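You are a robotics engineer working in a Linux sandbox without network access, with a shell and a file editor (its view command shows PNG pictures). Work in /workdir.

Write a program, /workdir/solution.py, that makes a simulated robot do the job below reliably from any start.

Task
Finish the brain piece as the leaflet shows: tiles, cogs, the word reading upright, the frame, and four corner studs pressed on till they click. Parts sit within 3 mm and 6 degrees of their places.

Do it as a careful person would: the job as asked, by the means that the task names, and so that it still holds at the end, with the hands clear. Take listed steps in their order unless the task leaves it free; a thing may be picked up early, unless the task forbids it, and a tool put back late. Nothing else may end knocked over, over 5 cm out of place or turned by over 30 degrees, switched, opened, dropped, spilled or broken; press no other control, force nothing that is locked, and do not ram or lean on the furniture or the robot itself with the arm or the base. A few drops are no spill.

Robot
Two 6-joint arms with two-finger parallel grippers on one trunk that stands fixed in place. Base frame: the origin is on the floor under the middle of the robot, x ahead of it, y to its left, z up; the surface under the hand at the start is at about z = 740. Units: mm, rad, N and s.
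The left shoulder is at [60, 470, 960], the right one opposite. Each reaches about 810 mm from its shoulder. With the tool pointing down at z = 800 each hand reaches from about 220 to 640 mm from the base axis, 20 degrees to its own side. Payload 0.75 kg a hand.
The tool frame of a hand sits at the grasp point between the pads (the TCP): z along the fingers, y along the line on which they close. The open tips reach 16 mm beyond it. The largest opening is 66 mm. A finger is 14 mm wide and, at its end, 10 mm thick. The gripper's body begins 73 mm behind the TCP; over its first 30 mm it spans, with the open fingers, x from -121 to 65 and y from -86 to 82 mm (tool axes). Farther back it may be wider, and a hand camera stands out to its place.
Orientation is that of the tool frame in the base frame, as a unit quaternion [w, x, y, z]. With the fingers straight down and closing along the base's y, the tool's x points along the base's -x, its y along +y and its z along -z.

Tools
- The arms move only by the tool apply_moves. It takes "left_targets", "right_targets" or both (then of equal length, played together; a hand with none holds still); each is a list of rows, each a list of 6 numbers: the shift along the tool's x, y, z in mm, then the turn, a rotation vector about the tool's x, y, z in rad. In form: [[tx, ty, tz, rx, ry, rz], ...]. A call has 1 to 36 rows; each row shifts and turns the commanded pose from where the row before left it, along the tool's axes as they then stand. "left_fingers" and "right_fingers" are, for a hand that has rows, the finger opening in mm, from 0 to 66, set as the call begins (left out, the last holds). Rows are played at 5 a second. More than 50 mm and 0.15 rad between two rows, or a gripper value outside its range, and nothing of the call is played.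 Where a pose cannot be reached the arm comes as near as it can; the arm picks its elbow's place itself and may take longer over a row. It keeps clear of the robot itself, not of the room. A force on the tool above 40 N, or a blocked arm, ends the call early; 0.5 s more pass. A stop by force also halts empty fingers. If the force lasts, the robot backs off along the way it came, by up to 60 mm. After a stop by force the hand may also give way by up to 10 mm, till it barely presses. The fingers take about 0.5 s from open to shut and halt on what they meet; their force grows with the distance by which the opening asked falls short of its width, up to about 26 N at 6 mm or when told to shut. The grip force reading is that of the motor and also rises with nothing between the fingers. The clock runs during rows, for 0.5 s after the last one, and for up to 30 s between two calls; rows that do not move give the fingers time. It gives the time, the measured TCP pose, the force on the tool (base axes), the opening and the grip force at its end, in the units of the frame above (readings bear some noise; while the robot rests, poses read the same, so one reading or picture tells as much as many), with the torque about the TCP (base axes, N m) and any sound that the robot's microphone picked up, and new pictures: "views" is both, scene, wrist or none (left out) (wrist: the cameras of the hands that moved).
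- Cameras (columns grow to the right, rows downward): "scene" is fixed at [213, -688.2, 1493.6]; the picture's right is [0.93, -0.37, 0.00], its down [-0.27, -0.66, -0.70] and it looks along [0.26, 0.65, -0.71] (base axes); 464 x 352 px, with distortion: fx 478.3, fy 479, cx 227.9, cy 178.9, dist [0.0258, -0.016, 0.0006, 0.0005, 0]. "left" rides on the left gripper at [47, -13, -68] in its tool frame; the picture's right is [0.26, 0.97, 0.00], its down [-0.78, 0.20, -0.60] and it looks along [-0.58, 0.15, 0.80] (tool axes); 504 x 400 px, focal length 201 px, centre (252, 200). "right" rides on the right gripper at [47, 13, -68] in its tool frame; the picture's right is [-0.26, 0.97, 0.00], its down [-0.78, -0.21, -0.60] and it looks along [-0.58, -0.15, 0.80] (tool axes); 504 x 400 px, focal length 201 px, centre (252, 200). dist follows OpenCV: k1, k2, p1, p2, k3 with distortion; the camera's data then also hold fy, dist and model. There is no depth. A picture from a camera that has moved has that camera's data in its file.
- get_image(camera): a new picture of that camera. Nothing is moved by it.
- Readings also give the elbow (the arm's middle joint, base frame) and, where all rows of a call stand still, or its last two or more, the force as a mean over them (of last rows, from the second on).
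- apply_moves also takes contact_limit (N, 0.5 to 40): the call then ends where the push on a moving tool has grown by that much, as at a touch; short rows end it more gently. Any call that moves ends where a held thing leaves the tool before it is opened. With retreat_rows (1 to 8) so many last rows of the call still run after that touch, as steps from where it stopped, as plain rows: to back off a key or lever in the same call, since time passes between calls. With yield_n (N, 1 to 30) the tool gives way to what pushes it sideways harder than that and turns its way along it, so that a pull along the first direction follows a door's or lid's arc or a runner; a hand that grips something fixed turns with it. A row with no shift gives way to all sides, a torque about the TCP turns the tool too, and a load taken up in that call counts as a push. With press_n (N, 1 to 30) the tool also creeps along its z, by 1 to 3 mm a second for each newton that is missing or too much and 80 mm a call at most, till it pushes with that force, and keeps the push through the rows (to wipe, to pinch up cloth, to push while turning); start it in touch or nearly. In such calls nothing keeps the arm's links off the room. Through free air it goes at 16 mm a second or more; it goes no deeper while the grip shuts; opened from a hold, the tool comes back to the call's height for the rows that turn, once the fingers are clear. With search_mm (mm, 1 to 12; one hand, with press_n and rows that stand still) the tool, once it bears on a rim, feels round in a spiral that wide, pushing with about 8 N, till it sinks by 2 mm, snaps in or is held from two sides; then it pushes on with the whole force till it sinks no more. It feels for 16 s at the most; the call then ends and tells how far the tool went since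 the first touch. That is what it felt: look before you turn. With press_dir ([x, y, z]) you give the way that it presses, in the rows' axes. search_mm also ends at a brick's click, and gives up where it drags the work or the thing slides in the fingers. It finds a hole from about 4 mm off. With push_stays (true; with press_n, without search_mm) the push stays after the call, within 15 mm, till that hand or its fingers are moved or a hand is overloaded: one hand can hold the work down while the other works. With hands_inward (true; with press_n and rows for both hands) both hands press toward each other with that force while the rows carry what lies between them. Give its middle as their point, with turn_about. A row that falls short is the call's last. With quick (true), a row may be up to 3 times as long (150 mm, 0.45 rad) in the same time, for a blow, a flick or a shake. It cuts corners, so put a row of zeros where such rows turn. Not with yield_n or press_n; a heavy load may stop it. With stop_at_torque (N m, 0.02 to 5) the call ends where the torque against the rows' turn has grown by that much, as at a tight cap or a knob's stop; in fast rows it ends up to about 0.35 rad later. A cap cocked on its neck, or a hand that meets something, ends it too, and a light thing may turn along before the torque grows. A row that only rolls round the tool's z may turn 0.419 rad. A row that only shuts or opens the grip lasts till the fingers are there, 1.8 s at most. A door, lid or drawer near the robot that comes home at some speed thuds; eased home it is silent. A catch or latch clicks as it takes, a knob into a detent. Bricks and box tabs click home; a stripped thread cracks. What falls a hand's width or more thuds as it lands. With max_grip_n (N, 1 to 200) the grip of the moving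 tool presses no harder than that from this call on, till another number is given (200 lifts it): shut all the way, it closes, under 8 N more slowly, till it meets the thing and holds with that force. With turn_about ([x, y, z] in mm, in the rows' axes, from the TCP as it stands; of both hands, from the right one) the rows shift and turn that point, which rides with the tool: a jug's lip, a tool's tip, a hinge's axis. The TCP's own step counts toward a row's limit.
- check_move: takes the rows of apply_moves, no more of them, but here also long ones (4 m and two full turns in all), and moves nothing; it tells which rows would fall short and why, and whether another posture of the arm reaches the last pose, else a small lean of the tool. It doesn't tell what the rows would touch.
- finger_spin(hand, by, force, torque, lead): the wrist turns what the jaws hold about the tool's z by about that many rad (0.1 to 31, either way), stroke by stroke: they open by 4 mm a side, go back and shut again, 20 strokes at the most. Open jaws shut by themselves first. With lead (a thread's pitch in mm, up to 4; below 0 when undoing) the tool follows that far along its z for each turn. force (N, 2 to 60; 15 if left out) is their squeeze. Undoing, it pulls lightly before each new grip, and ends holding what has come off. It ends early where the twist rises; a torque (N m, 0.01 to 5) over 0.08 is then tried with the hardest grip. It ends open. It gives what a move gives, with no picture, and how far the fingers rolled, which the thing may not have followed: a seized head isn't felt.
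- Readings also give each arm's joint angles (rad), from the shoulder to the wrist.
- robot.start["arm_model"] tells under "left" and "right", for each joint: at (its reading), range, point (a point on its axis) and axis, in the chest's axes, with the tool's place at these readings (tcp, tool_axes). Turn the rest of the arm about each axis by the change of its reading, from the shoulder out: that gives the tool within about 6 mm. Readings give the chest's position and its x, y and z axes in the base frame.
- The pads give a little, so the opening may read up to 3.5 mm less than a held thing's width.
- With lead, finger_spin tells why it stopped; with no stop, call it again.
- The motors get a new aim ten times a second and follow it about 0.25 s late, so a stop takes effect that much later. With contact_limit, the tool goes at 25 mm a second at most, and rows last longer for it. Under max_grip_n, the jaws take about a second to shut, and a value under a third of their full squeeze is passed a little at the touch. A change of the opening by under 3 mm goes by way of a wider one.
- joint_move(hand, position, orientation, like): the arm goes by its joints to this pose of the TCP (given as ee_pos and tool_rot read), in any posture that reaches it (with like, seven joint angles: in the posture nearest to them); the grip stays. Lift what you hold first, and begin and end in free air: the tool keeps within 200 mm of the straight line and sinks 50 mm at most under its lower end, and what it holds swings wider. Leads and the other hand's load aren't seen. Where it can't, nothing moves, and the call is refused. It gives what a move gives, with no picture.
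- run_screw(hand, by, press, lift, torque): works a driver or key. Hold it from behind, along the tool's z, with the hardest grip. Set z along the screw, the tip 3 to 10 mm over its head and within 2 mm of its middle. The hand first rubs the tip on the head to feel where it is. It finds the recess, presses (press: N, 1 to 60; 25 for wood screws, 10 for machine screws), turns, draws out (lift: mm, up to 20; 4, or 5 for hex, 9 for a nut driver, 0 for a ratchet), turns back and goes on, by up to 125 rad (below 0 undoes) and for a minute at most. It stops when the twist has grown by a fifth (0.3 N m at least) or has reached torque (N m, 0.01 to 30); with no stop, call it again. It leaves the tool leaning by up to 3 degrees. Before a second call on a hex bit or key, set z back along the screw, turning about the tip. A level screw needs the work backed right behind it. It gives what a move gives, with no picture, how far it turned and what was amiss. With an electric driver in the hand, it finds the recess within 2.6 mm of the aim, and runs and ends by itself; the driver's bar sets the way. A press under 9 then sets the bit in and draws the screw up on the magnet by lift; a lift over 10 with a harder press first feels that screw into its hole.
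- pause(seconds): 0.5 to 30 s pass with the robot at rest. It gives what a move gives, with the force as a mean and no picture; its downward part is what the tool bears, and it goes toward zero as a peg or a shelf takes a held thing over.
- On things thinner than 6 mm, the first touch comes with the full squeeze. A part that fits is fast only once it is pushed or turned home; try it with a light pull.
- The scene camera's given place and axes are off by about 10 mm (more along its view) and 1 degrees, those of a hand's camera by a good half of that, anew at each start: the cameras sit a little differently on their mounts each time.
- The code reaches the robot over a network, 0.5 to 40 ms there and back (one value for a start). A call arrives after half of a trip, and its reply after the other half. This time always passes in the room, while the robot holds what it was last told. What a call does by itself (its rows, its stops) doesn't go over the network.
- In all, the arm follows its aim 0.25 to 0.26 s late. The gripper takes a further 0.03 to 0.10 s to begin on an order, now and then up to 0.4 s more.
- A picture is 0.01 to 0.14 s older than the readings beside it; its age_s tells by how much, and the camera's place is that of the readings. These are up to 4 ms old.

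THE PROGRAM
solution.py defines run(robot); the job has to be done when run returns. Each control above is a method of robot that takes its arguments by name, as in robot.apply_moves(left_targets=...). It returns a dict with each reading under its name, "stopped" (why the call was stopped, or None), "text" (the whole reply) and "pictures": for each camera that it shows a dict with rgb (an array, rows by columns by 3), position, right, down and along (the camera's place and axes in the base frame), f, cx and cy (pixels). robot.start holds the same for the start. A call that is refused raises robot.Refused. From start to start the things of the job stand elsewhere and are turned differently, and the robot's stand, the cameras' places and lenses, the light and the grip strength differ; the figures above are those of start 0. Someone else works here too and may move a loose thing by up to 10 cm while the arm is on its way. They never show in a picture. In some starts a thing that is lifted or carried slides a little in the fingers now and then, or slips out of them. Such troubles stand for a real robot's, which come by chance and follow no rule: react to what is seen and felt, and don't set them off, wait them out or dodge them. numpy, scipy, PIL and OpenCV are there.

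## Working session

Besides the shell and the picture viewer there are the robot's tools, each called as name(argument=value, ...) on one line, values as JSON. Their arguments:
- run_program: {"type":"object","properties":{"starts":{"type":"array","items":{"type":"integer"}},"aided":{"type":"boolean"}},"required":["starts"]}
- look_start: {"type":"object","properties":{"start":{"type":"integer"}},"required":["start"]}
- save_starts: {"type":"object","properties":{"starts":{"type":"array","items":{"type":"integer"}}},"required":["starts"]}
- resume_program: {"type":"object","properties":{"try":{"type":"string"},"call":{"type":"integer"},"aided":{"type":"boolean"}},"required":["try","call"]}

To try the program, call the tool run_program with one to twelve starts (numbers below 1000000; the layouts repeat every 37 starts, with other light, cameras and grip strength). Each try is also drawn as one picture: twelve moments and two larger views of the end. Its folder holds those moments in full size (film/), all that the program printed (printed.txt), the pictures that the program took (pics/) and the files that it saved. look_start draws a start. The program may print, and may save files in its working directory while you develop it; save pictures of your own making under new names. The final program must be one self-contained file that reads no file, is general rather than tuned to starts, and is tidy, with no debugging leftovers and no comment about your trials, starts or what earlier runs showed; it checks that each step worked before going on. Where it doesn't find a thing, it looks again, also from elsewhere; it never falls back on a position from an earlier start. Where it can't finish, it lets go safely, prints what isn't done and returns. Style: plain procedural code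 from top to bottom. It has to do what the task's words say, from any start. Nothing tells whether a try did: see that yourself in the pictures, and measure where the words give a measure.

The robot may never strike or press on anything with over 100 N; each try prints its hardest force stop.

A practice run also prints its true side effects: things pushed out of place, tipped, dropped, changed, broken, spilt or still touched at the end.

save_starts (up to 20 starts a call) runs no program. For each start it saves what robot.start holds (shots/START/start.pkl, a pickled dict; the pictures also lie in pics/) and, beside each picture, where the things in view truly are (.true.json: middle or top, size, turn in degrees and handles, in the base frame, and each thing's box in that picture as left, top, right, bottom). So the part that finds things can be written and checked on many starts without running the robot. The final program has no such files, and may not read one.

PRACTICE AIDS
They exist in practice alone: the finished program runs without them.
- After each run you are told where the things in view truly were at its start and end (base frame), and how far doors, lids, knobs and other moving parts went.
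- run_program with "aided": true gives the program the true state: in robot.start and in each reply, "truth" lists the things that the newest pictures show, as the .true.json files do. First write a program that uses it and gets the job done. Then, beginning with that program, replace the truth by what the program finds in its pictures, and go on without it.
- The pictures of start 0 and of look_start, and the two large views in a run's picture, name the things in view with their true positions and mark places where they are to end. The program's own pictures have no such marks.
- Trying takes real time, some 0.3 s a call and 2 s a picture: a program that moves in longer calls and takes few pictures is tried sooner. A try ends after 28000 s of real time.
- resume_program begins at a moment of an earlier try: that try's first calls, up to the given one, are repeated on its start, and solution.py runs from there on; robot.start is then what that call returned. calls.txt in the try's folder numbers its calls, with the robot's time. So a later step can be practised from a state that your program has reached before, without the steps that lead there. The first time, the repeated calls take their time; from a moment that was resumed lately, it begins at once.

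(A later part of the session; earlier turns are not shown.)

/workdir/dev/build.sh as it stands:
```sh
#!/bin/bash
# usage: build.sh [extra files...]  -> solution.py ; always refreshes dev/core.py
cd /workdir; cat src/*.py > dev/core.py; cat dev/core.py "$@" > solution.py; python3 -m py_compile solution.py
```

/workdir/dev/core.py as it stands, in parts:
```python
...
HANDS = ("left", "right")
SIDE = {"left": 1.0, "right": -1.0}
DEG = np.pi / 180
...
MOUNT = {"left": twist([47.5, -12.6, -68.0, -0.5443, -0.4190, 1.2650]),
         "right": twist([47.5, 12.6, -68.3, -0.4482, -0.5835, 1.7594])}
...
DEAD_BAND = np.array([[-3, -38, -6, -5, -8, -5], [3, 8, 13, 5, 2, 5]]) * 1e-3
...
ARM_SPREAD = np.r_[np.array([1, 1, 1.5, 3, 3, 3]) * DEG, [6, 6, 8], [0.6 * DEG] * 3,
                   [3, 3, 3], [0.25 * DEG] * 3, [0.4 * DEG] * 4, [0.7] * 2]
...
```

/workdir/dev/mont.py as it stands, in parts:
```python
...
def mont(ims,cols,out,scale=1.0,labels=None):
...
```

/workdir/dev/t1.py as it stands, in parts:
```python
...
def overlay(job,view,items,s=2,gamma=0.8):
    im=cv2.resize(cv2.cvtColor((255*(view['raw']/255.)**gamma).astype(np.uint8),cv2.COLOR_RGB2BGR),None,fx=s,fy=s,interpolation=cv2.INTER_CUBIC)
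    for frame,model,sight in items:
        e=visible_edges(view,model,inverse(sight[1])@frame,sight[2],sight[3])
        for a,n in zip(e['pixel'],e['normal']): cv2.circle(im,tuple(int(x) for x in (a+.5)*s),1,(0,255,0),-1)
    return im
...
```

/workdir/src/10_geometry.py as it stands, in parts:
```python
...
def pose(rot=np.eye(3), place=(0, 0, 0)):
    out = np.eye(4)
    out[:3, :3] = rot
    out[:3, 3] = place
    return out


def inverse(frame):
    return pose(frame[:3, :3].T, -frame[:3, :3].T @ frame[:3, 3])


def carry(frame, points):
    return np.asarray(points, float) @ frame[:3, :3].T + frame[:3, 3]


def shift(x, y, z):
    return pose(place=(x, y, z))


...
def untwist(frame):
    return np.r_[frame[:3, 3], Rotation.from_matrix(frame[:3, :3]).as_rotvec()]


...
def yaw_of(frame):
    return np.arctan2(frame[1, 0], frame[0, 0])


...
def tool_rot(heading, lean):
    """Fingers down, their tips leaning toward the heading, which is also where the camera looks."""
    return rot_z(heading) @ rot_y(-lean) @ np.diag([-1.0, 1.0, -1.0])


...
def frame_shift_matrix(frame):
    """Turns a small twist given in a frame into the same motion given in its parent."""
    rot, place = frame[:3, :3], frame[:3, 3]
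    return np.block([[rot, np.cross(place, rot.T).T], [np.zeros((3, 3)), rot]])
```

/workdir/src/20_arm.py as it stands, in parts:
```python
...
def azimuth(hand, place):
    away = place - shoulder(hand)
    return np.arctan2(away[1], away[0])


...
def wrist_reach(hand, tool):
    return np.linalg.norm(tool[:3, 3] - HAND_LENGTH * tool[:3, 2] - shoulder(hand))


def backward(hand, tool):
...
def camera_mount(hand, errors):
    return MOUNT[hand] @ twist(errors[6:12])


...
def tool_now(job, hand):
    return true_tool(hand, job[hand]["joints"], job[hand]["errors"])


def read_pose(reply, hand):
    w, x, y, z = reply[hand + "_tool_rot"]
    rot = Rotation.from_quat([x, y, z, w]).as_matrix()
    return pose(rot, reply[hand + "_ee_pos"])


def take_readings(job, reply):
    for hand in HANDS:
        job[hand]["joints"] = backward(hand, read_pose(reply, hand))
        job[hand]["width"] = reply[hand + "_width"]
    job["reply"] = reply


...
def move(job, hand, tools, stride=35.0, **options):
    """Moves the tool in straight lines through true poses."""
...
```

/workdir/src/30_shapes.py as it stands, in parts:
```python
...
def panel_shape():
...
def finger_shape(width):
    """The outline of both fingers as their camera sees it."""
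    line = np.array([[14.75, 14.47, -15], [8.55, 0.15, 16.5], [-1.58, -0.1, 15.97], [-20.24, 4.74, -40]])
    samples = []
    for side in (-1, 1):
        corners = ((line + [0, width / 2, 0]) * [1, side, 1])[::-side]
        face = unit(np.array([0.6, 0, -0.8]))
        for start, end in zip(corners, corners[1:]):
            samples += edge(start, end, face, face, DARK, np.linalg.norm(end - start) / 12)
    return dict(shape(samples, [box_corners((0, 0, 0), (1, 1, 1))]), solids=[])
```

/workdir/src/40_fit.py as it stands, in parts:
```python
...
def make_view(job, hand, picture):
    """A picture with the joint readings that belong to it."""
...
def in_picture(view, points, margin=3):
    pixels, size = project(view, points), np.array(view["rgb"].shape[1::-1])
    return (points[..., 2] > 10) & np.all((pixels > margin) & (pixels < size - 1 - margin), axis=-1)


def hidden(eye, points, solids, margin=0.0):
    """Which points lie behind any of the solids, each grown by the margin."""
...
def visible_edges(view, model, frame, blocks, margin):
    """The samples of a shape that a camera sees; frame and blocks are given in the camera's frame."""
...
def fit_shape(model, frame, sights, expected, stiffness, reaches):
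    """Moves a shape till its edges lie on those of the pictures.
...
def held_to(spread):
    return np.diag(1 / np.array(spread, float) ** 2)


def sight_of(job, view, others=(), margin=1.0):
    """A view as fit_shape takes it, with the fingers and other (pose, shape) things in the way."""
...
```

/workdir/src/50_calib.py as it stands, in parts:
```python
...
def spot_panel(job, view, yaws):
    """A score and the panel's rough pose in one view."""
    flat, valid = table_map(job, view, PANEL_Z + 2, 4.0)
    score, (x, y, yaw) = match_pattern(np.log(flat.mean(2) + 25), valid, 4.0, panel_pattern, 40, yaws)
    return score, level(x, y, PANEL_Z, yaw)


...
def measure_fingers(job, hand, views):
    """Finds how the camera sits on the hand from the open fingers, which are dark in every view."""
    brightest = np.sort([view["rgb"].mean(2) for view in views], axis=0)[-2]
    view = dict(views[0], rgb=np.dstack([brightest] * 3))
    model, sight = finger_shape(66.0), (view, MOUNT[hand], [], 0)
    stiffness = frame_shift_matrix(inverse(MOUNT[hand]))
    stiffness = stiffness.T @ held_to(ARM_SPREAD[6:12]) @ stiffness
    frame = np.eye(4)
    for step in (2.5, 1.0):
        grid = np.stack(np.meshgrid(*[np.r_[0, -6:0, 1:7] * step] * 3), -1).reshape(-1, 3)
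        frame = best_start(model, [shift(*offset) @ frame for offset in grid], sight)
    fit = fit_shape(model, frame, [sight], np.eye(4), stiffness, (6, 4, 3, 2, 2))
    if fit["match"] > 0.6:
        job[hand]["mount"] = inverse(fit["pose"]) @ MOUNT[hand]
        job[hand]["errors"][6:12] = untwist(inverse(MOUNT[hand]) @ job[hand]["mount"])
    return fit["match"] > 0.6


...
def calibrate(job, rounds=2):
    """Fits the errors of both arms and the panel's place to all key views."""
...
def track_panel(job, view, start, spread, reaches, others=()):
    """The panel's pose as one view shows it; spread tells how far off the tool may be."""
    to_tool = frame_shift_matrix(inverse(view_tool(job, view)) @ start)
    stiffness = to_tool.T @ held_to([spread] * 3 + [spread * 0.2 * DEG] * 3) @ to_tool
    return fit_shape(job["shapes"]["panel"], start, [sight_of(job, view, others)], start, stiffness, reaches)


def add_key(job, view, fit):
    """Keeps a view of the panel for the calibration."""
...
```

```bash
cd /workdir; cat dev/mont.py dev/zoom.py; cat > dev/t2.py <<'E'
import sys,pickle,time; sys.path.insert(0,'dev'); from core import *; from mont import mont; from t1 import overlay
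ims=[]
for run in ['005_start5','005_start9','005_start22']:
    L=pickle.load(open('runs/'+run+'/log.pkl','rb'))
    job={h:dict(errors=np.zeros(24),balance=np.ones(3,np.float32),keys=[]) for h in HANDS}
    V={h:[] for h in HANDS}
    for k,a,r in L:
        if a.get('tag')=='cal': take_readings(job,r); V[a['h']].append(make_view(job,a['h'],r['pictures'][a['h']]))
    for h in HANDS:
        t=time.time(); print(measure_fingers(job,h,V[h][:6]),job[h]['errors'][6:9],job[h]['errors'][9:12]/DEG,time.time()-t, [v['width'] for v in V[h][:6]])
        b=np.sort([view["rgb"].mean(2) for view in V[h][:6]], axis=0)[-2]; v=dict(V[h][0],raw=np.dstack([b]*3))
        ims.append(overlay(job,v,[(np.eye(4),finger_shape(66),(v,camera_mount(h,job[h]['errors']),[],0))],s=1))
mont(ims,3,'dev/a.png')
E
bash dev/build.sh; python3 dev/t2.py
```

```text
import sys, cv2, numpy as np
def mont(ims,cols,out,scale=1.0,labels=None):
    ims=[cv2.resize(i,None,fx=scale,fy=scale,interpolation=cv2.INTER_CUBIC) if scale!=1 else i.copy() for i in ims]
    H=max(i.shape[0] for i in ims);W=max(i.shape[1] for i in ims)
    o=[]
    for k,i in enumerate(ims):
        c=np.zeros((H,W,3),np.uint8);c[:i.shape[0],:i.shape[1]]=i
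        if labels: cv2.putText(c,str(labels[k]),(4,16),0,0.5,(0,255,0),1)
        o.append(c)
    while len(o)%cols:o.append(o[0]*0)
    cv2.imwrite(out,np.vstack([np.hstack(o[r:r+cols]) for r in range(0,len(o),cols)]))
if __name__=='__main__':
    out,cols,scale=sys.argv[1],int(sys.argv[2]),float(sys.argv[3])
    mont([cv2.imread(f) for f in sys.argv[4:]],cols,out,scale,[f.split('/')[-1] for f in sys.argv[4:]])
import sys, cv2, numpy as np
def zoom(im,x0,y0,x1,y1,s,gamma=1.0,grid=20):
    c=im[y0:y1,x0:x1]
    if gamma!=1: c=(255*(c/255.)**gamma).astype(np.uint8)
    c=cv2.resize(c,None,fx=s,fy=s,interpolation=cv2.INTER_CUBIC)
    if grid:
        for x in range(-(-x0//grid)*grid,x1,grid):
            X=int((x-x0+.5)*s); cv2.line(c,(X,0),(X,8),(0,255,0),1); cv2.putText(c,str(x),(X-10,20),0,0.35,(0,255,0),1)
        for y in range(-(-y0//grid)*grid,y1,grid):
            Y=int((y-y0+.5)*s); cv2.line(c,(0,Y),(8,Y),(0,255,0),1); cv2.putText(c,str(y),(10,Y+4),0,0.35,(0,255,0),1)
    return c
if __name__=='__main__':
    a=sys.argv
    cv2.imwrite(a[1],zoom(cv2.imread(a[2]),*map(int,a[3:8]),float(a[8]) if len(a)>8 else 1))
True [ 4.09  0.99 -9.48] [ 0.04 -1.13  0.23] 0.2683565616607666 [65.9, 65.9, 65.9, 65.9, 65.9, 65.9]
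False [0. 0. 0.] [0. 0. 0.] 0.2366652488708496 [66.0, 66.0, 66.0, 66.0, 66.0, 66.0]
False [0. 0. 0.] [0. 0. 0.] 0.25516462326049805 [66.1, 66.1, 66.1, 66.1, 66.1, 66.1]
False [0. 0. 0.] [0. 0. 0.] 0.21668004989624023 [65.8, 65.8, 65.8, 65.8, 65.8, 65.8]
True [  2.37   1.55 -15.41] [-0.27  0.12 -0.26] 0.20760846138000488 [66.2, 66.2, 66.2, 66.2, 66.2, 66.2]
False [0. 0. 0.] [0. 0. 0.] 0.21584415435791016 [66.0, 66.0, 66.0, 66.0, 66.0, 66.0]
```

View /workdir/dev/a.png

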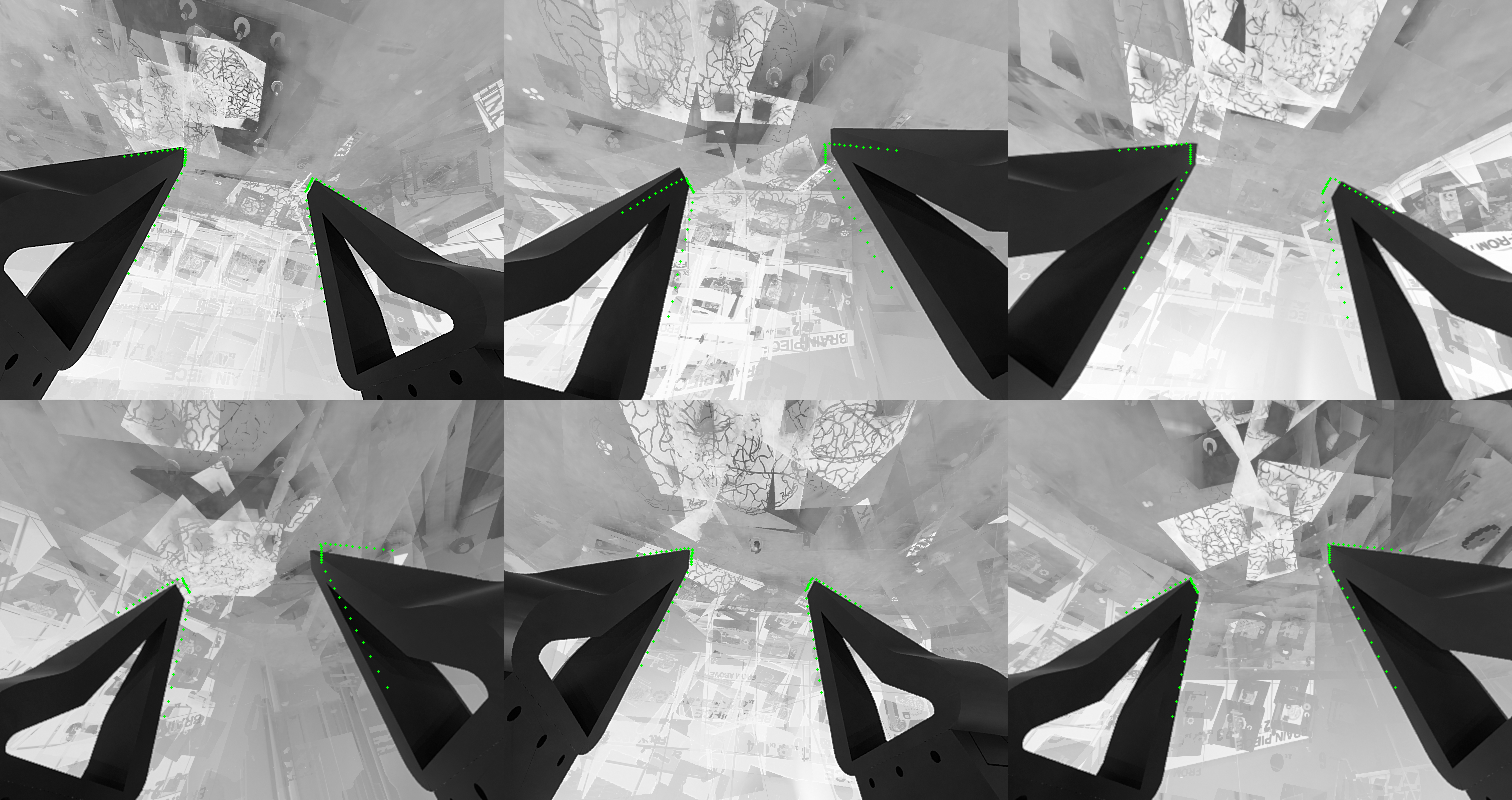

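```bash
cd /workdir; cat > dev/t3.py <<'E'
import sys,pickle,time; sys.path.insert(0,'dev'); from core import *; from mont import mont; from t1 import overlay
L=pickle.load(open('runs/005_start22/log.pkl','rb'))
job={h:dict(errors=np.zeros(24),balance=np.ones(3,np.float32),keys=[]) for h in HANDS}
V={h:[] for h in HANDS}
for k,a,r in L:
    if a.get('tag')=='cal': take_readings(job,r); V[a['h']].append(make_view(job,a['h'],r['pictures'][a['h']]))
for h in HANDS:
    e=visible_edges(V[h][0],finger_shape(66),inverse(MOUNT[h]),[],0)
    print(np.c_[e['pixel'],e['normal'],e['tint']][::5])
    print(V[h][0]['f'],V[h][0]['centre'])
E
python3 dev/t3.py
```

```text
[[110.65 150.43   0.1    0.99   2.  ]
 [150.43 146.32   0.1    0.99   2.  ]
 [178.05 143.47   0.1    0.99   2.  ]
 [182.14 152.15  -1.    -0.05   2.  ]
 [181.72 160.85  -1.    -0.05   2.  ]
 [163.71 198.02  -0.88  -0.47   2.  ]
 [132.61 256.9   -0.88  -0.47   2.  ]
 [332.95 287.43   0.98  -0.21   2.  ]
 [320.63 229.25   0.98  -0.21   2.  ]
 [314.66 191.34   0.88   0.48   2.  ]
 [318.47 184.31   0.88   0.48   2.  ]
 [326.84 179.41  -0.49   0.87   2.  ]
 [352.24 193.68  -0.49   0.87   2.  ]
 [385.39 212.3   -0.49   0.87   2.  ]]
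201.3 [251.5 199.5]
[[118.35 211.85   0.49   0.87   2.  ]
 [151.3  193.34   0.49   0.87   2.  ]
 [176.56 179.14   0.49   0.87   2.  ]
 [184.9  184.02  -0.88   0.48   2.  ]
 [188.7  191.04  -0.88   0.48   2.  ]
 [182.8  228.81  -0.98  -0.21   2.  ]
 [170.62 286.7   -0.98  -0.21   2.  ]
 [370.27 256.05   0.88  -0.47   2.  ]
 [339.27 197.47   0.88  -0.47   2.  ]
 [321.29 160.45   1.    -0.05   2.  ]
 [320.85 151.77   1.    -0.05   2.  ]
 [324.92 143.08  -0.1    0.99   2.  ]
 [352.43 145.85  -0.1    0.99   2.  ]
 [392.03 149.82  -0.1    0.99   2.  ]]
201.3 [251.5 199.5]
```

```bash
cd /workdir; sed -i 's/\[1, side, 1\])\[::-side\]/[1, side, 1])[::side]/' src/30_shapes.py; bash dev/build.sh; python3 dev/t2.py; python3 dev/t1.py
```

```text
True [ 1.44 -0.45 -6.52] [-0.27  0.19 -0.49] 0.2775702476501465 [65.9, 65.9, 65.9, 65.9, 65.9, 65.9]
True [-0.84  3.14  6.89] [-0.58  0.58  0.27] 0.2775540351867676 [66.0, 66.0, 66.0, 66.0, 66.0, 66.0]
True [ 1.15 -1.34 10.6 ] [ 0.95 -1.06  0.13] 0.24568819999694824 [66.1, 66.1, 66.1, 66.1, 66.1, 66.1]
True [ 3.88 -3.18 -2.83] [-0.48  0.02  0.58] 0.20856118202209473 [65.8, 65.8, 65.8, 65.8, 65.8, 65.8]
True [  1.99  -0.07 -11.35] [-0.1   0.3  -0.33] 0.27096128463745117 [66.2, 66.2, 66.2, 66.2, 66.2, 66.2]
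True [ 0.08 -1.33 -1.17] [-0.48  0.05  0.33] 0.2752702236175537 [66.0, 66.0, 66.0, 66.0, 66.0, 66.0]
True [ 1.44 -0.45 -6.52] [-0.27  0.19 -0.49] 0.2797107696533203
True [-0.84  3.14  6.89] [-0.58  0.58  0.27] 0.28069138526916504
[(0.7, array([452., -52.]), np.float64(-90.00000000000001)), (0.77, array([460., -56.]), np.float64(-90.00000000000001)), (0.73, array([464., -60.]), np.float64(-90.00000000000001))] 4.238736152648926
left 0 0.70 match 0.95 n 464 [ 3.98 -9.42  0.98] [-1.23  0.61  1.63] 0.35 0.10
left 1 0.78 match 0.96 n 425 [ 0.37  1.01 -0.26] [ 0.03 -0.38 -0.52] 0.36 0.11
left 2 0.77 match 0.95 n 412 [0.66 0.2  0.2 ] [ 0.19 -0.24  0.34] 0.35 0.13
left 3 0.00 match 0.97 n 470 [0.42 0.06 0.22] [ 0.16 -0.01  0.07] 0.08 0.17
left 4 0.00 match 0.93 n 335 [-0.55  0.61 -0.78] [-0.03  0.06 -0.2 ] 0.07 0.20
left 6 0.00 match 0.94 n 422 [ 0.22  0.04 -0.61] [0.06 0.05 0.01] 0.08 0.27
left 9 0.00 match 0.96 n 363 [-0.4  -0.03 -0.04] [-0.14  0.21 -0.18] 0.07 0.37
left 12 0.00 match 0.93 n 389 [-0.97 -0.48  0.42] [0.08 0.04 0.12] 0.07 0.47
left 15 0.00 match 0.96 n 380 [ 0.61  0.12 -0.48] [0.06 0.01 0.02] 0.07 0.55
right 0 0.76 match 0.95 n 416 [ -4.21 -10.1   -0.23] [-2.26  0.19 -1.03] 0.39 0.61
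right 1 0.83 match 0.93 n 518 [ 0.39 -0.4  -0.36] [0.06 0.04 0.23] 0.37 0.63
right 2 0.71 match 0.94 n 315 [ 0.03 -1.17  0.32] [ 0.06 -0.02  0.04] 0.33 0.65
right 3 0.00 match 0.94 n 209 [-0.35  0.31  0.7 ] [-0.17  0.08 -0.19] 0.05 0.70
right 4 0.00 match 0.94 n 303 [ 0.62 -0.4  -0.41] [ 0.15 -0.08  0.14] 0.06 0.73
right 6 0.00 match 0.95 n 455 [-0.23  0.12 -0.75] [0.03 0.16 0.22] 0.08 0.79
right 9 0.00 match 0.92 n 316 [ 0.79 -0.58 -0.25] [ 0.03 -0.11  0.04] 0.06 0.91
right 12 0.00 match 0.94 n 482 [ 0.1  -0.27 -0.23] [-0.04 -0.   -0.06] 0.08 0.99
right 15 0.00 match 0.95 n 143 [ 0.54 -0.2  -0.14] [-0.08 -0.32 -0.16] 0.05 1.10
[451.93 -49.2 ] -89.60221832527229
[ 0.88  0.15 -0.12 -0.61  0.18  0.    0.2  -0.08 -0.85 -0.47  0.47 -0.58  0.32 -0.16  0.76 -1.44  0.03  0.22 -0.12  1.42  0.63  0.18 -0.91 -0.5 ] [ 1.79 10.12  4.83  2.29  8.89  9.25  4.08  4.43  2.48 10.07  5.04  9.9   1.29 15.38  7.89  5.07  4.79]
[ 0.86  0.33  0.1  -0.57 -0.59  0.43 -0.13  0.52  0.85 -0.78  0.83  0.39 -0.32  0.16  1.13 -0.52 -0.35  0.21 -0.33  0.36  0.04 -0.04 -0.8  -0.66] [ 0.59  5.88  0.96  3.22 25.55  8.38  1.07  6.85  2.38  3.76  2.84  6.04  3.79  1.66  8.31  4.25  6.29]
True [ 1.15 -1.34 10.6 ] [ 0.95 -1.06  0.13] 0.28011560440063477
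True [ 3.88 -3.18 -2.83] [-0.48  0.02  0.58] 0.22752737998962402
[(0.57, array([444.,  -4.]), np.float64(-90.00000000000001)), (0.6, array([460.,  -8.]), np.float64(-90.00000000000001)), (0.72, array([460.,  -8.]), np.float64(-90.00000000000001))] 4.357596158981323
left 0 0.59 match 0.84 n 216 [6.66 8.94 8.22] [ 1.8  -0.95  2.7 ] 0.32 0.07
left 1 0.64 match 0.93 n 323 [-8.59  5.97  1.48] [-1.86 -0.57  1.22] 0.34 0.11
left 2 0.77 match 0.90 n 472 [-2.76  2.31  1.62] [0.02 0.53 0.2 ] 0.36 0.14
left 3 0.00 match 0.93 n 325 [-2.1   1.28  1.83] [ 0.27  0.3  -0.  ] 0.06 0.17
left 4 0.00 match 0.92 n 413 [ 0.65  3.89 -0.21] [ 0.33 -0.19  0.01] 0.07 0.20
left 6 0.00 match 0.91 n 486 [-0.09  0.3  -0.03] [-0.    0.07  0.09] 0.08 0.28
left 9 0.00 match 0.90 n 238 [-0.81  0.58  0.28] [ 0.02  0.11 -0.14] 0.05 0.37
left 12 0.00 match 0.92 n 320 [-0.42  0.35 -0.28] [ 0.09  0.06 -0.04] 0.06 0.45
left 15 0.00 match 0.91 n 235 [-1.14  0.24  1.22] [0.17 0.28 0.07] 0.05 0.54
right 0 0.76 match 0.94 n 494 [ 6.59 -7.73  1.83] [-1.51  3.45 -1.03] 0.36 0.58
right 1 0.68 match 0.91 n 330 [-0.04 -0.28 -0.08] [ 0.03 -0.08 -0.03] 0.33 0.61
right 2 0.76 match 0.94 n 411 [-0.08 -0.23 -0.11] [-0.19  0.04 -0.01] 0.35 0.64
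right 3 0.00 match 0.92 n 231 [-0.72  0.07 -0.37] [-0.06 -0.08 -0.21] 0.05 0.68
right 4 0.00 match 0.95 n 418 [-0.23  0.01 -0.53] [0.   0.09 0.17] 0.07 0.71
right 6 0.00 match 0.94 n 446 [-0.3  -1.27 -0.1 ] [-0.12  0.18 -0.08] 0.08 0.78
right 9 0.00 match 0.93 n 418 [-0.5  -0.32  0.69] [-0.06  0.11 -0.18] 0.07 0.88
right 12 0.00 match 0.92 n 424 [ 0.04  0.16 -0.  ] [-0.08 -0.04 -0.04] 0.08 0.96
right 15 0.00 match 0.93 n 284 [-0.27  0.11  0.16] [-0.    0.15  0.11] 0.06 1.06
[452.42   6.43] -89.20074910443307
[ 0.79  0.73 -0.3  -0.02  0.66 -0.9  -0.23 -0.07  0.66  1.44 -1.63 -0.13  0.15  0.43  2.21 -0.95  0.55  0.2  -0.8   0.61  1.32  1.61 -1.29 -0.01] [554.42  16.31   3.57   1.14   3.13   2.07   3.14   1.32   2.36   4.31   4.56   7.38   4.69   1.51   6.39  22.75   8.72]
[ 0.03  0.01 -0.13  0.91 -0.84 -0.1   0.68 -0.54 -0.39 -0.88 -0.22  0.68 -0.15 -0.43  0.49  0.21 -0.66  0.01  0.34  0.58  0.55 -0.3  -0.61 -0.48] [ 1.27  2.31  2.11  0.7   1.46  5.82  5.91 10.14  3.96  1.2  15.61  6.31  1.47  2.19  4.53  1.12  2.27]
True [  1.99  -0.07 -11.35] [-0.1   0.3  -0.33] 0.2696874141693115
True [ 0.08 -1.33 -1.17] [-0.48  0.05  0.33] 0.2711470127105713
[(0.61, array([412.,  56.]), np.float64(-172.50000000000003)), (0.71, array([412.,  60.]), np.float64(-172.50000000000003)), (0.68, array([408.,  52.]), np.float64(-172.50000000000003))] 4.2244908809661865
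left 0 0.61 match 0.91 n 318 [ 1.71 -9.67  2.62] [-1.74 -1.47  3.79] 0.36 0.07
left 1 0.78 match 0.97 n 407 [ 1.48 -0.68 -0.06] [-0.99  0.5  -0.07] 0.36 0.11
left 2 0.74 match 0.94 n 289 [ 0.32 -0.98 -0.04] [-0.12 -0.16 -0.05] 0.33 0.13
left 3 0.00 match 0.95 n 276 [ 0.02  0.12 -0.27] [ 0.11 -0.38 -0.03] 0.06 0.16
left 4 0.00 match 0.96 n 284 [ 0.25 -0.31 -0.31] [-0.    0.25  0.19] 0.06 0.19
left 6 0.00 match 0.96 n 445 [ 0.03  0.12 -0.22] [-0.06 -0.1  -0.1 ] 0.07 0.26
left 9 0.00 match 0.95 n 487 [ 0.53 -0.06 -0.06] [-0.05 -0.03 -0.02] 0.08 0.36
left 12 0.00 match 0.94 n 437 [-0.36 -0.21  0.08] [-0.07  0.05 -0.01] 0.07 0.46
left 15 0.00 match 0.95 n 466 [-0.08 -0.09 -0.16] [-0.04  0.05 -0.06] 0.08 0.60
right 0 0.75 match 0.92 n 411 [-5.12  5.65  5.43] [ 1.6  -0.17 -2.15] 0.38 0.60
right 1 0.61 match 0.94 n 276 [-1.69  0.91  0.19] [-0.03  0.31 -0.16] 0.33 0.68
right 2 0.74 match 0.93 n 504 [1.02 0.42 0.48] [0.1  0.32 0.09] 0.39 0.66
right 3 0.00 match 0.94 n 429 [-1.1   0.21  0.18] [0.09 0.17 0.13] 0.08 0.69
right 4 0.00 match 0.93 n 409 [ 0.28 -0.42  0.09] [-0.16  0.06  0.17] 0.07 0.71
right 6 0.00 match 0.92 n 513 [0.32 0.   0.43] [ 0.   -0.04  0.05] 0.08 0.77
right 9 0.00 match 0.93 n 486 [ 0.27 -0.    0.22] [ 0.15 -0.06 -0.06] 0.08 0.86
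right 12 0.00 match 0.93 n 261 [ 0.14 -0.19  0.29] [-0.09  0.02 -0.1 ] 0.06 0.98
right 15 0.00 match 0.94 n 441 [ 0.03 -0.32  0.25] [-0.22  0.02 -0.  ] 0.08 1.11
[405.26  45.49] -178.72458724217373
[ 0.56 -0.01 -0.42 -0.91 -0.27  1.43  0.33 -0.03 -1.43 -0.21  0.62 -0.33 -0.09  0.61  0.2  -0.79  0.96  0.14  0.07  0.32  0.09 -0.01 -0.7  -0.63] [0.76 2.17 2.94 0.6  5.07 2.49 0.82 0.96 0.57 1.44 0.85 5.35 5.04 0.61 1.62 1.99 0.88]
[-1.03 -0.14 -0.24  0.88 -0.17 -0.42  0.04 -0.21 -0.19 -0.91 -0.07  0.38  0.09 -0.61  0.75  1.13  0.98 -0.26  0.2   1.01  0.34  0.38 -0.62 -0.01] [1.38 0.68 4.51 2.16 6.29 3.13 3.32 2.77 3.8  1.77 1.72 4.02 7.08 3.03 2.06 7.25 1.6 ]
```

```bash
cd /workdir; python3 - <<'E'
s=open('src/50_calib.py').read()
a=s.index('    brightest = np.sort'); b=s.index('    if fit["match"] > 0.6:')
s=s[:a]+'''    brightest = np.sort([view["raw"].mean(2) for view in views], axis=0)[-2].astype(np.float32)
    limit = cv2.threshold(brightest.astype(np.uint8), 0, 255, cv2.THRESH_OTSU)[0]
    outline_only = cv2.GaussianBlur(np.float32(200) * (brightest > 0.8 * limit), (0, 0), 1)
    to_camera = frame_shift_matrix(inverse(MOUNT[hand]))
    stiffness, fit = to_camera.T @ held_to(ARM_SPREAD[6:12]) @ to_camera, {"pose": np.eye(4)}
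    for gray, reaches in ((outline_only, (40, 40, 30, 20, 12, 8, 5)), (brightest, (3, 2, 2))):
        sight = (dict(views[0], rgb=np.dstack([gray] * 3)), MOUNT[hand], [], 0)
        fit = fit_shape(finger_shape(66.0), fit["pose"], [sight], np.eye(4), stiffness, reaches)
'''+s[b:]
open('src/50_calib.py','w').write(s)
E
sed -i 's/print(measure_fingers(job,h,V\[h\]\[:6\])/print(measure_fingers(job,h,V[h][:5])/' dev/t2.py
bash dev/build.sh; python3 dev/t2.py
```

```text
True [ 1.45 -0.44 -6.54] [-0.27  0.18 -0.49] 0.1708507537841797 [65.9, 65.9, 65.9, 65.9, 65.9, 65.9]
True [-0.85  3.15  6.88] [-0.58  0.58  0.26] 0.16092824935913086 [66.0, 66.0, 66.0, 66.0, 66.0, 66.0]
True [-2.7   0.15  3.77] [ 0.82 -0.38 -1.01] 0.16367363929748535 [66.1, 66.1, 66.1, 66.1, 66.1, 66.1]
True [ 3.9  -3.19 -2.83] [-0.49  0.01  0.58] 0.15967988967895508 [65.8, 65.8, 65.8, 65.8, 65.8, 65.8]
True [  1.99  -0.05 -11.35] [-0.09  0.3  -0.32] 0.14919066429138184 [66.2, 66.2, 66.2, 66.2, 66.2, 66.2]
True [ 0.08 -1.32 -1.17] [-0.48  0.05  0.33] 0.14640331268310547 [66.0, 66.0, 66.0, 66.0, 66.0, 66.0]
```

```bash
cd /workdir; python3 - <<'E'
import pickle,numpy as np
L=pickle.load(open('runs/005_start22/log.pkl','rb'))
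for i in (0,1,2,5):
    k,a,r=L[i]; print(k,{x:(np.round(y,3).tolist() if x.endswith('targets') else y) for x,y in a.items() if x not in 'R'}); print(r['text'][:1500]); print()
for s in range(8):
    r=pickle.load(open(f'shots/{s}/start.pkl','rb')); print(r['left_ee_pos'],r['left_tool_rot'],r['right_ee_pos'],r['right_tool_rot'])
E
cat solution.py | tail -5; head -20 runs/005_start22/calls.txt | cut -c1-300
```

```text
start {}
time: 0.0
left_ee_pos: [358.4, 269.0, 1036.1]
left_tool_rot: [-0.003, 0.0, 1.0, 0.003]
left_force: [0.6, 0.4, -0.1]
left_moment: [0.01, -0.01, 0.01]
left_width: 66.1
left_grasp_force: 0.1
left_joint angles: [0.593, 0.009, 0.0, 1.641, 0.0, 1.501, 0.592]
left_elbow: [112.9, 435.7, 1256.6]
right_ee_pos: [280.5, -72.9, 1040.4]
right_tool_rot: [-0.003, -0.001, 1.0, -0.005]
right_force: [0.8, 0.5, -0.6]
right_moment: [0.0, -0.02, 0.02]
right_width: 66.3
right_grasp_force: 0.0
right_joint angles: [1.063, 0.344, 0.0, 1.168, 0.002, 1.642, 1.061]
right_elbow: [133.1, -335.7, 1221.6]
chest position: [-0.0, 0.1, 960.1]
chest axes: [[1.0, 0.0, 0.0], [0.0, 1.0, 0.0], [0.0, 0.0, 1.0]]

move {'left_targets': [[9.394, 26.927, 12.252, 0.002, -0.002, 0.0], [9.418, 26.952, 12.179, 0.002, -0.002, 0.0], [9.443, 26.976, 12.106, 0.002, -0.002, 0.0]], 'h': 'left', 'p': array([ 330.,  350., 1000.]), 'tag': ''}
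time: 1.2
left_ee_pos: [333.2, 347.2, 995.4]
left_tool_rot: [-0.009, -0.001, 1.0, 0.002]
left_force: [11.7, -5.7, 3.2]
left_moment: [0.25, 0.37, -0.04]
left_width: 66.1
left_grasp_force: 0.1
left_joint angles: [0.419, -0.159, 0.0, 1.965, 0.003, 1.353, 0.419]
left_elbow: [71.3, 465.7, 1265.1]
right_ee_pos: [280.8, -72.4, 1040.2]
right_tool_rot: [-0.002, -0.001, 1.0, -0.004]
right_force: [3.9, 8.4, 5.8]
right_moment: [-0.31, 0.13, 0.0]
right_width: 66.3
right_grasp_force: 0.1
right_joint angles: [1.063, 0.344, 0.0, 1.168, 0.002, 1.639, 1.061]
right_elbow: [133.1, -335.7, 1221.6]
left joints allow a turn about the tool's z of: [3.316, -2.618]
chest position: [-0.0, 0.1, 960.1]
chest axes: [[1.0, 0.0, 0.0], [0.0, 1.0, 0.0], [0.0, 0.0, 1.0]]

move {'right_targets': [[-6.149, -34.598, 5.359, -0.001, -0.001, 0.0], [-6.154, -34.603, 5.321, -0.001, -0.001, 0.0], [-6.159, -34.608, 5.282, -0.001, -0.001, 0.0], [-6.164, -34.613, 5.243, -0.001, -0.001, 0.0], [-6.168, -34.618, 5.205, -0.001, -0.001, 0.0], [-6.173, -34.623, 5.166, -0.001, -0.001, 0.0], [-6.178, -34.628, 5.127, -0.001, -0.001, 0.0], [-6.183, -34.633, 5.089, -0.001, -0.001, 0.0]], 'h': 'right', 'p': array([ 330., -350., 1000.]), 'tag': ''}
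time: 3.3
left_ee_pos: [332.2, 348.6, 994.7]
left_tool_rot: [-0.009, 0.001, 1.0, 0.002]
left_force: [10.9, -6.3, 1.8]
left_moment: [0.19, 0.36, 0.04]
left_width: 66.1
left_grasp_force: 0.2
left_joint angles: [0.417, -0.162, 0.0, 1.974, 0.003, 1.349, 0.414]
left_elbow: [68.2, 467.0, 1265.3]
right_ee_pos: [329.3, -347.1, 997.6]
right_tool_rot: [-0.008, -0.002, 1.0, 0.001]
right_force: [12.5, 5.5, 4.2]
right_moment: [-0.18, 0.24, -0.01]
right_width: 66.3
right_grasp_force: 0.0
right_joint angles: [0.422, -0.175, 0.0, 1.974, 0.009, 1.354, 0.415]
right_elbow: [66.2, -464.7, 1263.9]
right joints allow a turn about the tool's z of: [2.618, -3.316]
chest position: [-0.0, 0.1, 960.1]
chest axes: [[1.0, 0.0, 0.0], [0.0, 1.0, 0.0], [0.0, 0.0, 1.0]]

move {'left_targets': [[0.0, 0.0, 0.0, 0.0, 0.0, 0.0], [0.0, 0.0, 0.0, 0.0, 0.0, 0.0], [0.0, 0.0, 0.0, 0.0, 0.0, 0.0], [0.0, 0.0, 0.0, 0.0, 0.0, 0.0]], 'views': 'wrist', 'left_fingers': 17, 'h': 'left', 'p': array([480., 280., 880.]), 'tag': 'finger'}
time: 8.6
left_ee_pos: [477.4, 279.2, 882.4]
left_tool_rot: [0.17, 0.215, 0.961, -0.038]
left_force: [1.4, -1.3, 1.7]
left_mean force: [1.53, -1.05, 1.44]
left_moment: [0.21, 0.37, -0.03]
left_width: 16.8
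left_grasp_force: 0.1
left_joint angles: [0.426, 0.274, 0.0, 1.871, 0.007, 0.648, -0.019]
left_elbow: [187.8, 412.8, 1233.6]
right_ee_pos: [328.6, -348.8, 996.6]
right_tool_rot: [-0.008, -0.001, 1.0, 0.001]
right_force: [9.3, 5.5, 1.9]
right_mean force: [9.81, 5.25, 2.19]
right_moment: [-0.18, 0.24, 0.0]
right_width: 66.3
right_grasp_force: 0.0
right_joint angles: [0.417, -0.176, 0.0, 1.981, 0.009, 1.353, 0.414]
right_elbow: [65.0, -464.9, 1265.2]
left joints allow a turn about the tool's z of: [2.967, -2.967]
chest position: [-0.0, 0.1, 960.1]
chest axes: [[1.0, 0.0, 0.0], [0.0, 1.0, 0.0], [0.0, 0.0, 1.0]]

[338.1, 104.4, 1014.4] [-0.004, 0.0, 1.0, 0.005] [395.2, -242.8, 1048.9] [-0.004, -0.001, 1.0, -0.004]
[338.2, 105.3, 993.7] [-0.003, 0.001, 1.0, 0.005] [369.9, -195.0, 1017.9] [-0.005, -0.001, 1.0, -0.004]
[328.6, 132.5, 1051.4] [-0.004, 0.0, 1.0, 0.005] [386.3, -159.0, 980.5] [-0.004, -0.002, 1.0, -0.005]
[318.8, 155.3, 1055.4] [-0.003, 0.0, 1.0, 0.005] [339.6, -99.9, 1021.8] [-0.003, -0.002, 1.0, -0.005]
[323.0, 145.5, 1024.1] [-0.003, 0.0, 1.0, 0.004] [271.1, -103.3, 1076.3] [-0.003, -0.001, 1.0, -0.005]
[280.9, 73.5, 1080.7] [-0.003, 0.0, 1.0, 0.005] [269.8, -106.3, 1061.2] [-0.003, -0.001, 1.0, -0.005]
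[336.4, 110.0, 1035.0] [-0.003, 0.001, 1.0, 0.004] [312.8, -733.2, 1065.4] [-0.012, 0.001, 1.0, 0.014]
[338.8, 103.4, 1022.2] [-0.003, 0.001, 1.0, 0.004] [266.9, -113.5, 1073.7] [-0.003, 0.0, 1.0, -0.005]
    spread = np.linalg.inv(information) + np.diag(np.array([0.2] * 3 + [0.06 * DEG] * 3) ** 2)
    in_camera = inverse(view_camera(job, view)) @ fit["pose"]
    job[hand]["keys"].append((view["joints"], in_camera, np.linalg.cholesky(np.linalg.inv(spread)).T))


1 1.2 s apply_moves
2 3.3 s apply_moves
3 5.0 s apply_moves
4 6.7 s apply_moves
5 8.6 s apply_moves
6 10.1 s apply_moves
7 11.7 s apply_moves
8 13.7 s apply_moves
9 16.0 s apply_moves
10 17.6 s apply_moves
11 19.4 s apply_moves
12 23.1 s apply_moves
13 25.9 s apply_moves
14 28.2 s apply_moves
15 29.3 s apply_moves
16 32.8 s apply_moves
17 34.1 s apply_moves
18 35.8 s apply_moves
19 36.9 s apply_moves
20 39.1 s apply_moves
```

```bash
cd /workdir; cat > dev/cover.py <<'E'
import sys,pickle; sys.path.insert(0,'dev'); from core import *
T=pickle.load(open('dev/truth0.pkl','rb'))
S=[(310,330,950,10,-8),(330,170,950,-35,-5),(400,30,940,-75,8),(470,60,950,-5,22),(520,230,960,-25,14),(480,380,950,25,8)]
job={h:dict(errors=np.zeros(24)) for h in HANDS}
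V=[]
for h in HANDS:
    for x,y,z,hd,ln in S:
        t=pose(tool_rot(hd*SIDE[h]*DEG,ln*DEG),(x,y*SIDE[h],z)); q=backward(h,t)
        if h=='left': print(round(wrist_reach(h,t)),np.round(q/DEG))
        V.append(dict(hand=h,joints=q,width=66,rgb=np.zeros((400,504,3)),f=201,centre=np.array([251.5,199.5])))
x,y=np.meshgrid(np.arange(260,800,20),np.arange(560,-561,-20),indexing='ij'); P=np.c_[x.ravel(),y.ravel(),np.full(x.size,750)]
N=np.zeros(len(P),int); NP=[]
for v in V:
    s=sight_of(job,v); p=carry(inverse(s[1]),P); ok=in_picture(v,p,12)&~hidden(np.zeros(3),p,s[2],3)&(np.linalg.norm(p,axis=1)<420); N+=ok
    pp=(abs(P[:,0]-430)<150)&(abs(P[:,1]+20)<200); NP.append(round(ok[pp].mean(),2))
print(NP)
for r,xx in zip(N.reshape(x.shape)[::-1],x[::-1,0]): print(xx,''.join('%x'%n for n in r))
for n in ['flower','cog','word','stud','bar']:
    c=np.array([t['centre'] for s in T for t in T[s] if n in t['name']]); print(n,c.min(0),c.max(0))
E
python3 dev/cover.py
```

```text
361 [-26.  -5.  28.  -5.  74. -34.]
461 [-47.  15.   2.  -1.  78. -12.]
560 [-51.  38. -34.  -3.  78.  24.]
553 [-50.  36. -31.  17.  69. -49.]
509 [-28.  24. -13.   1.  65.  -3.]
449 [-14.  12.   6.   6.  66. -41.]
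[np.float64(0.1), np.float64(0.43), np.float64(0.72), np.float64(0.32), np.float64(0.24), np.float64(0.0), np.float64(0.13), np.float64(0.54), np.float64(0.65), np.float64(0.35), np.float64(0.27), np.float64(0.0)]
780 000000000000000111100000000000000000001111000000000000000
760 000000000000000111111100000000000001111111000000000000000
740 000001112110000111111111011000110111111111000011211100000
720 000111122111000111112222222222222222211111000111221111000
700 001112222111100111123223332333233322321111001111222211100
680 111122222111111112223233322343223332322211111111222221111
660 111222222111112333224233222343222332422333211111222222111
640 111222222111123333343443322242223344343333321111222222111
620 111122222211233333443543333444333345344333332112222221111
600 111122222212333334555664433444334466555433333212222221111
580 111112223334444434566665554666455566665434444433322211111
560 011111333334444334456666556767655666654433444433333211110
540 001122333454444333556666666787666666655333444454333221100
520 000222224445444323555666677888776666555323444544422222000
500 112222233333434223444566678888876665444322434333332222211
480 122222333333342112334455577888775554433211243333332222221
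460 112222333333222122333344346666643443333221222333333222211
440 111223333332222122322223333444333322223221222233333322111
420 111223333322222122222223333343333322222221222223333322111
400 111122333222221122222223433222334222222221122222333221111
380 111112332222221122333333332222233333333221122222233211111
360 111111222222221122222222222222222222222221122222222111111
340 111110122222222222222222212222212222222222222222221011111
320 222211022222222222222222312222213222222222222222220112222
300 111111111122222222222223222323222322222222222221111111111
280 111111111111122222222222222343222222222222221111111111111
260 111111111111111222211122222343222221112222111111111111111
flower [ 270. -406.  748.] [669. 496. 754.]
cog [ 250. -413.  744.] [735. 501. 750.]
word [ 291. -352.  747.] [732. 282. 753.]
stud [ 247. -429.  748.] [699. 488. 754.]
bar [ 302. -491.  749.] [726. 490. 755.]
```

```bash
cd /workdir; cat > src/55_survey.py <<'E'
# ---------------------------------------------------------------- the first look round

# Poses of the left hand as x, y, z, heading and lean (degrees); the right hand mirrors them.
REST = (310, 400, 980, 0, 0)
SURVEY = [(310, 330, 950, 10, -8), (330, 170, 950, -35, -5), (400, 30, 940, -75, 8), (400, 70, 900, -5, 5),
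          (470, 60, 950, -5, 22), (520, 230, 960, -25, 14), (480, 400, 950, 25, 8)]


def mirrored(hand, x, y, z, heading, lean):
    return pose(tool_rot(heading * SIDE[hand] * DEG, lean * DEG), (x, y * SIDE[hand], z))


def start_job(robot):
    job = {"robot": robot, "shapes": {"panel": panel_shape()}}
    for hand in HANDS:
        job[hand] = {"errors": np.zeros(len(ARM_SPREAD)), "aim": read_pose(robot.start, hand), "opening": 66.0,
                     "band": DEAD_BAND.copy(), "balance": np.ones(3, np.float32), "keys": []}
    take_readings(job, robot.start)
    return job


def learn_arm(job, hand, views):
    """Calibrates an arm on those of its views that show the panel; False if too few do."""
    for view in views:
        if "panel" not in job:
            score, start = spot_panel(job, view, np.arange(0, 360, 7.5) * DEG)
        elif len(job[hand]["keys"]) < 3:
            score, start = spot_panel(job, view, yaw_of(job["panel"]) + np.arange(-9, 10, 3) * DEG)
        else:
            score, start = 1.0, job["panel"]
        fit = track_panel(job, view, start, 15, (10, 8, 6, 4, 3, 2, 2))
        if score > 0.45 and fit["match"] > 0.7 and fit["count"] > 150:
            job.setdefault("panel", start)
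            add_key(job, view, fit)
            calibrate(job)
    return len(job[hand]["keys"]) >= 2


def survey(job, hand, stations):
    views = [move(job, hand, [mirrored(hand, *station)], rest=3, opening=66, look=True) for station in stations]
    move(job, hand, [mirrored(hand, *REST)])
    return views


E
cat > dev/wrap.py <<'E'

# ======== dev wrapper
import pickle, time
class Logged:
    def __init__(s, robot):
        s.r = robot; s.start = robot.start; s.Refused = robot.Refused; s.f = open('log.pkl', 'wb'); s.n = 0; s.tag = ''
        s.truth = robot.start.get('truth'); s.dump('start', {}, robot.start)
    def dump(s, k, a, r):
        pickle.dump((k, dict(a, tag=s.tag), r), s.f); s.f.flush()
    def __getattr__(s, name):
        def call(**a):
            r = getattr(s.r, name)(**a); s.n += 1; s.dump(name, a, r)
            return r
        return call
np.set_printoptions(suppress=True, linewidth=200, precision=2)
def keep(name, obj):
    pickle.dump(obj, open(name, 'wb'))
def slim(job):
    return {k: v for k, v in job.items() if k not in ('robot', 'reply')}
E
cat > dev/x1.py <<'E'
def run(robot):
    robot = Logged(robot); job = start_job(robot)
    T = pickle.load(open('/workdir/dev/truth0.pkl', 'rb'))
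    import os; S = int(os.getcwd().split('start')[-1]) % 37
    for hand in HANDS: move(job, hand, [mirrored(hand, *REST)])
    SV = {}
    for hand in HANDS:
        V = SV[hand] = survey(job, hand, SURVEY)
        ok = measure_fingers(job, hand, V)
        print(hand, ok, learn_arm(job, hand, [V[i] for i in (2, 3, 1, 4, 5, 0)]), len(job[hand]['keys']), job['panel'][:2, 3], yaw_of(job['panel']) / DEG)
    out = []; seen = set(); last = None
    for t in sorted(T[S], key=lambda t: t['centre'][1]):
        n = t['name']
        if n in ('mounted brain panel', 'gray project board', 'brain piece leaflet', 'red t-shirt'): continue
        c = np.array(t['centre'], float); hand = 'left' if c[1] > 0 else 'right'
        if c[0] > 580 or (n in seen and t.get('tilt', 0) < 30): continue
        if last and last != hand: move(job, last, [shift(0, 0, 100) @ tool_now(job, last), mirrored(last, *REST)])
        last = hand
        tools = []
        for dz, dh in ((75, 0), (40, 0), (40, 50), (40, -50)):
            for lean in range(0, 36, 3):
                tool = pose(tool_rot(azimuth(hand, c) + dh * DEG, lean * DEG), c + [0, 0, dz + 8])
                if wrist_reach(hand, tool) < 590: tools.append(tool); break
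        if len(tools) < 3: continue
        seen.add(n)
        for i, tool in enumerate(tools):
            path = [tool]
            if i == 0: path = [pose(tool_now(job, hand)[:3, :3], np.r_[tool_now(job, hand)[:2, 3], max(850, tool_now(job, hand)[2, 3])]), pose(tool[:3, :3], np.r_[c[:2], 850]), tool]
            v = move(job, hand, path, rest=3, look=True)
            e = untwist(inverse(tool) @ tool_now(job, hand))
            out.append((t, v, e))
    move(job, last, [shift(0, 0, 100) @ tool_now(job, last), mirrored(last, *REST)])
    E = np.array([o[2] for o in out]); print(len(out), E.mean(0)[:3], E.std(0)[:3], E.std(0)[3:] / DEG)
    keep('out.pkl', (slim(job), SV, out))
E
bash dev/build.sh dev/wrap.py dev/x1.py
```

```text
(no output)
```

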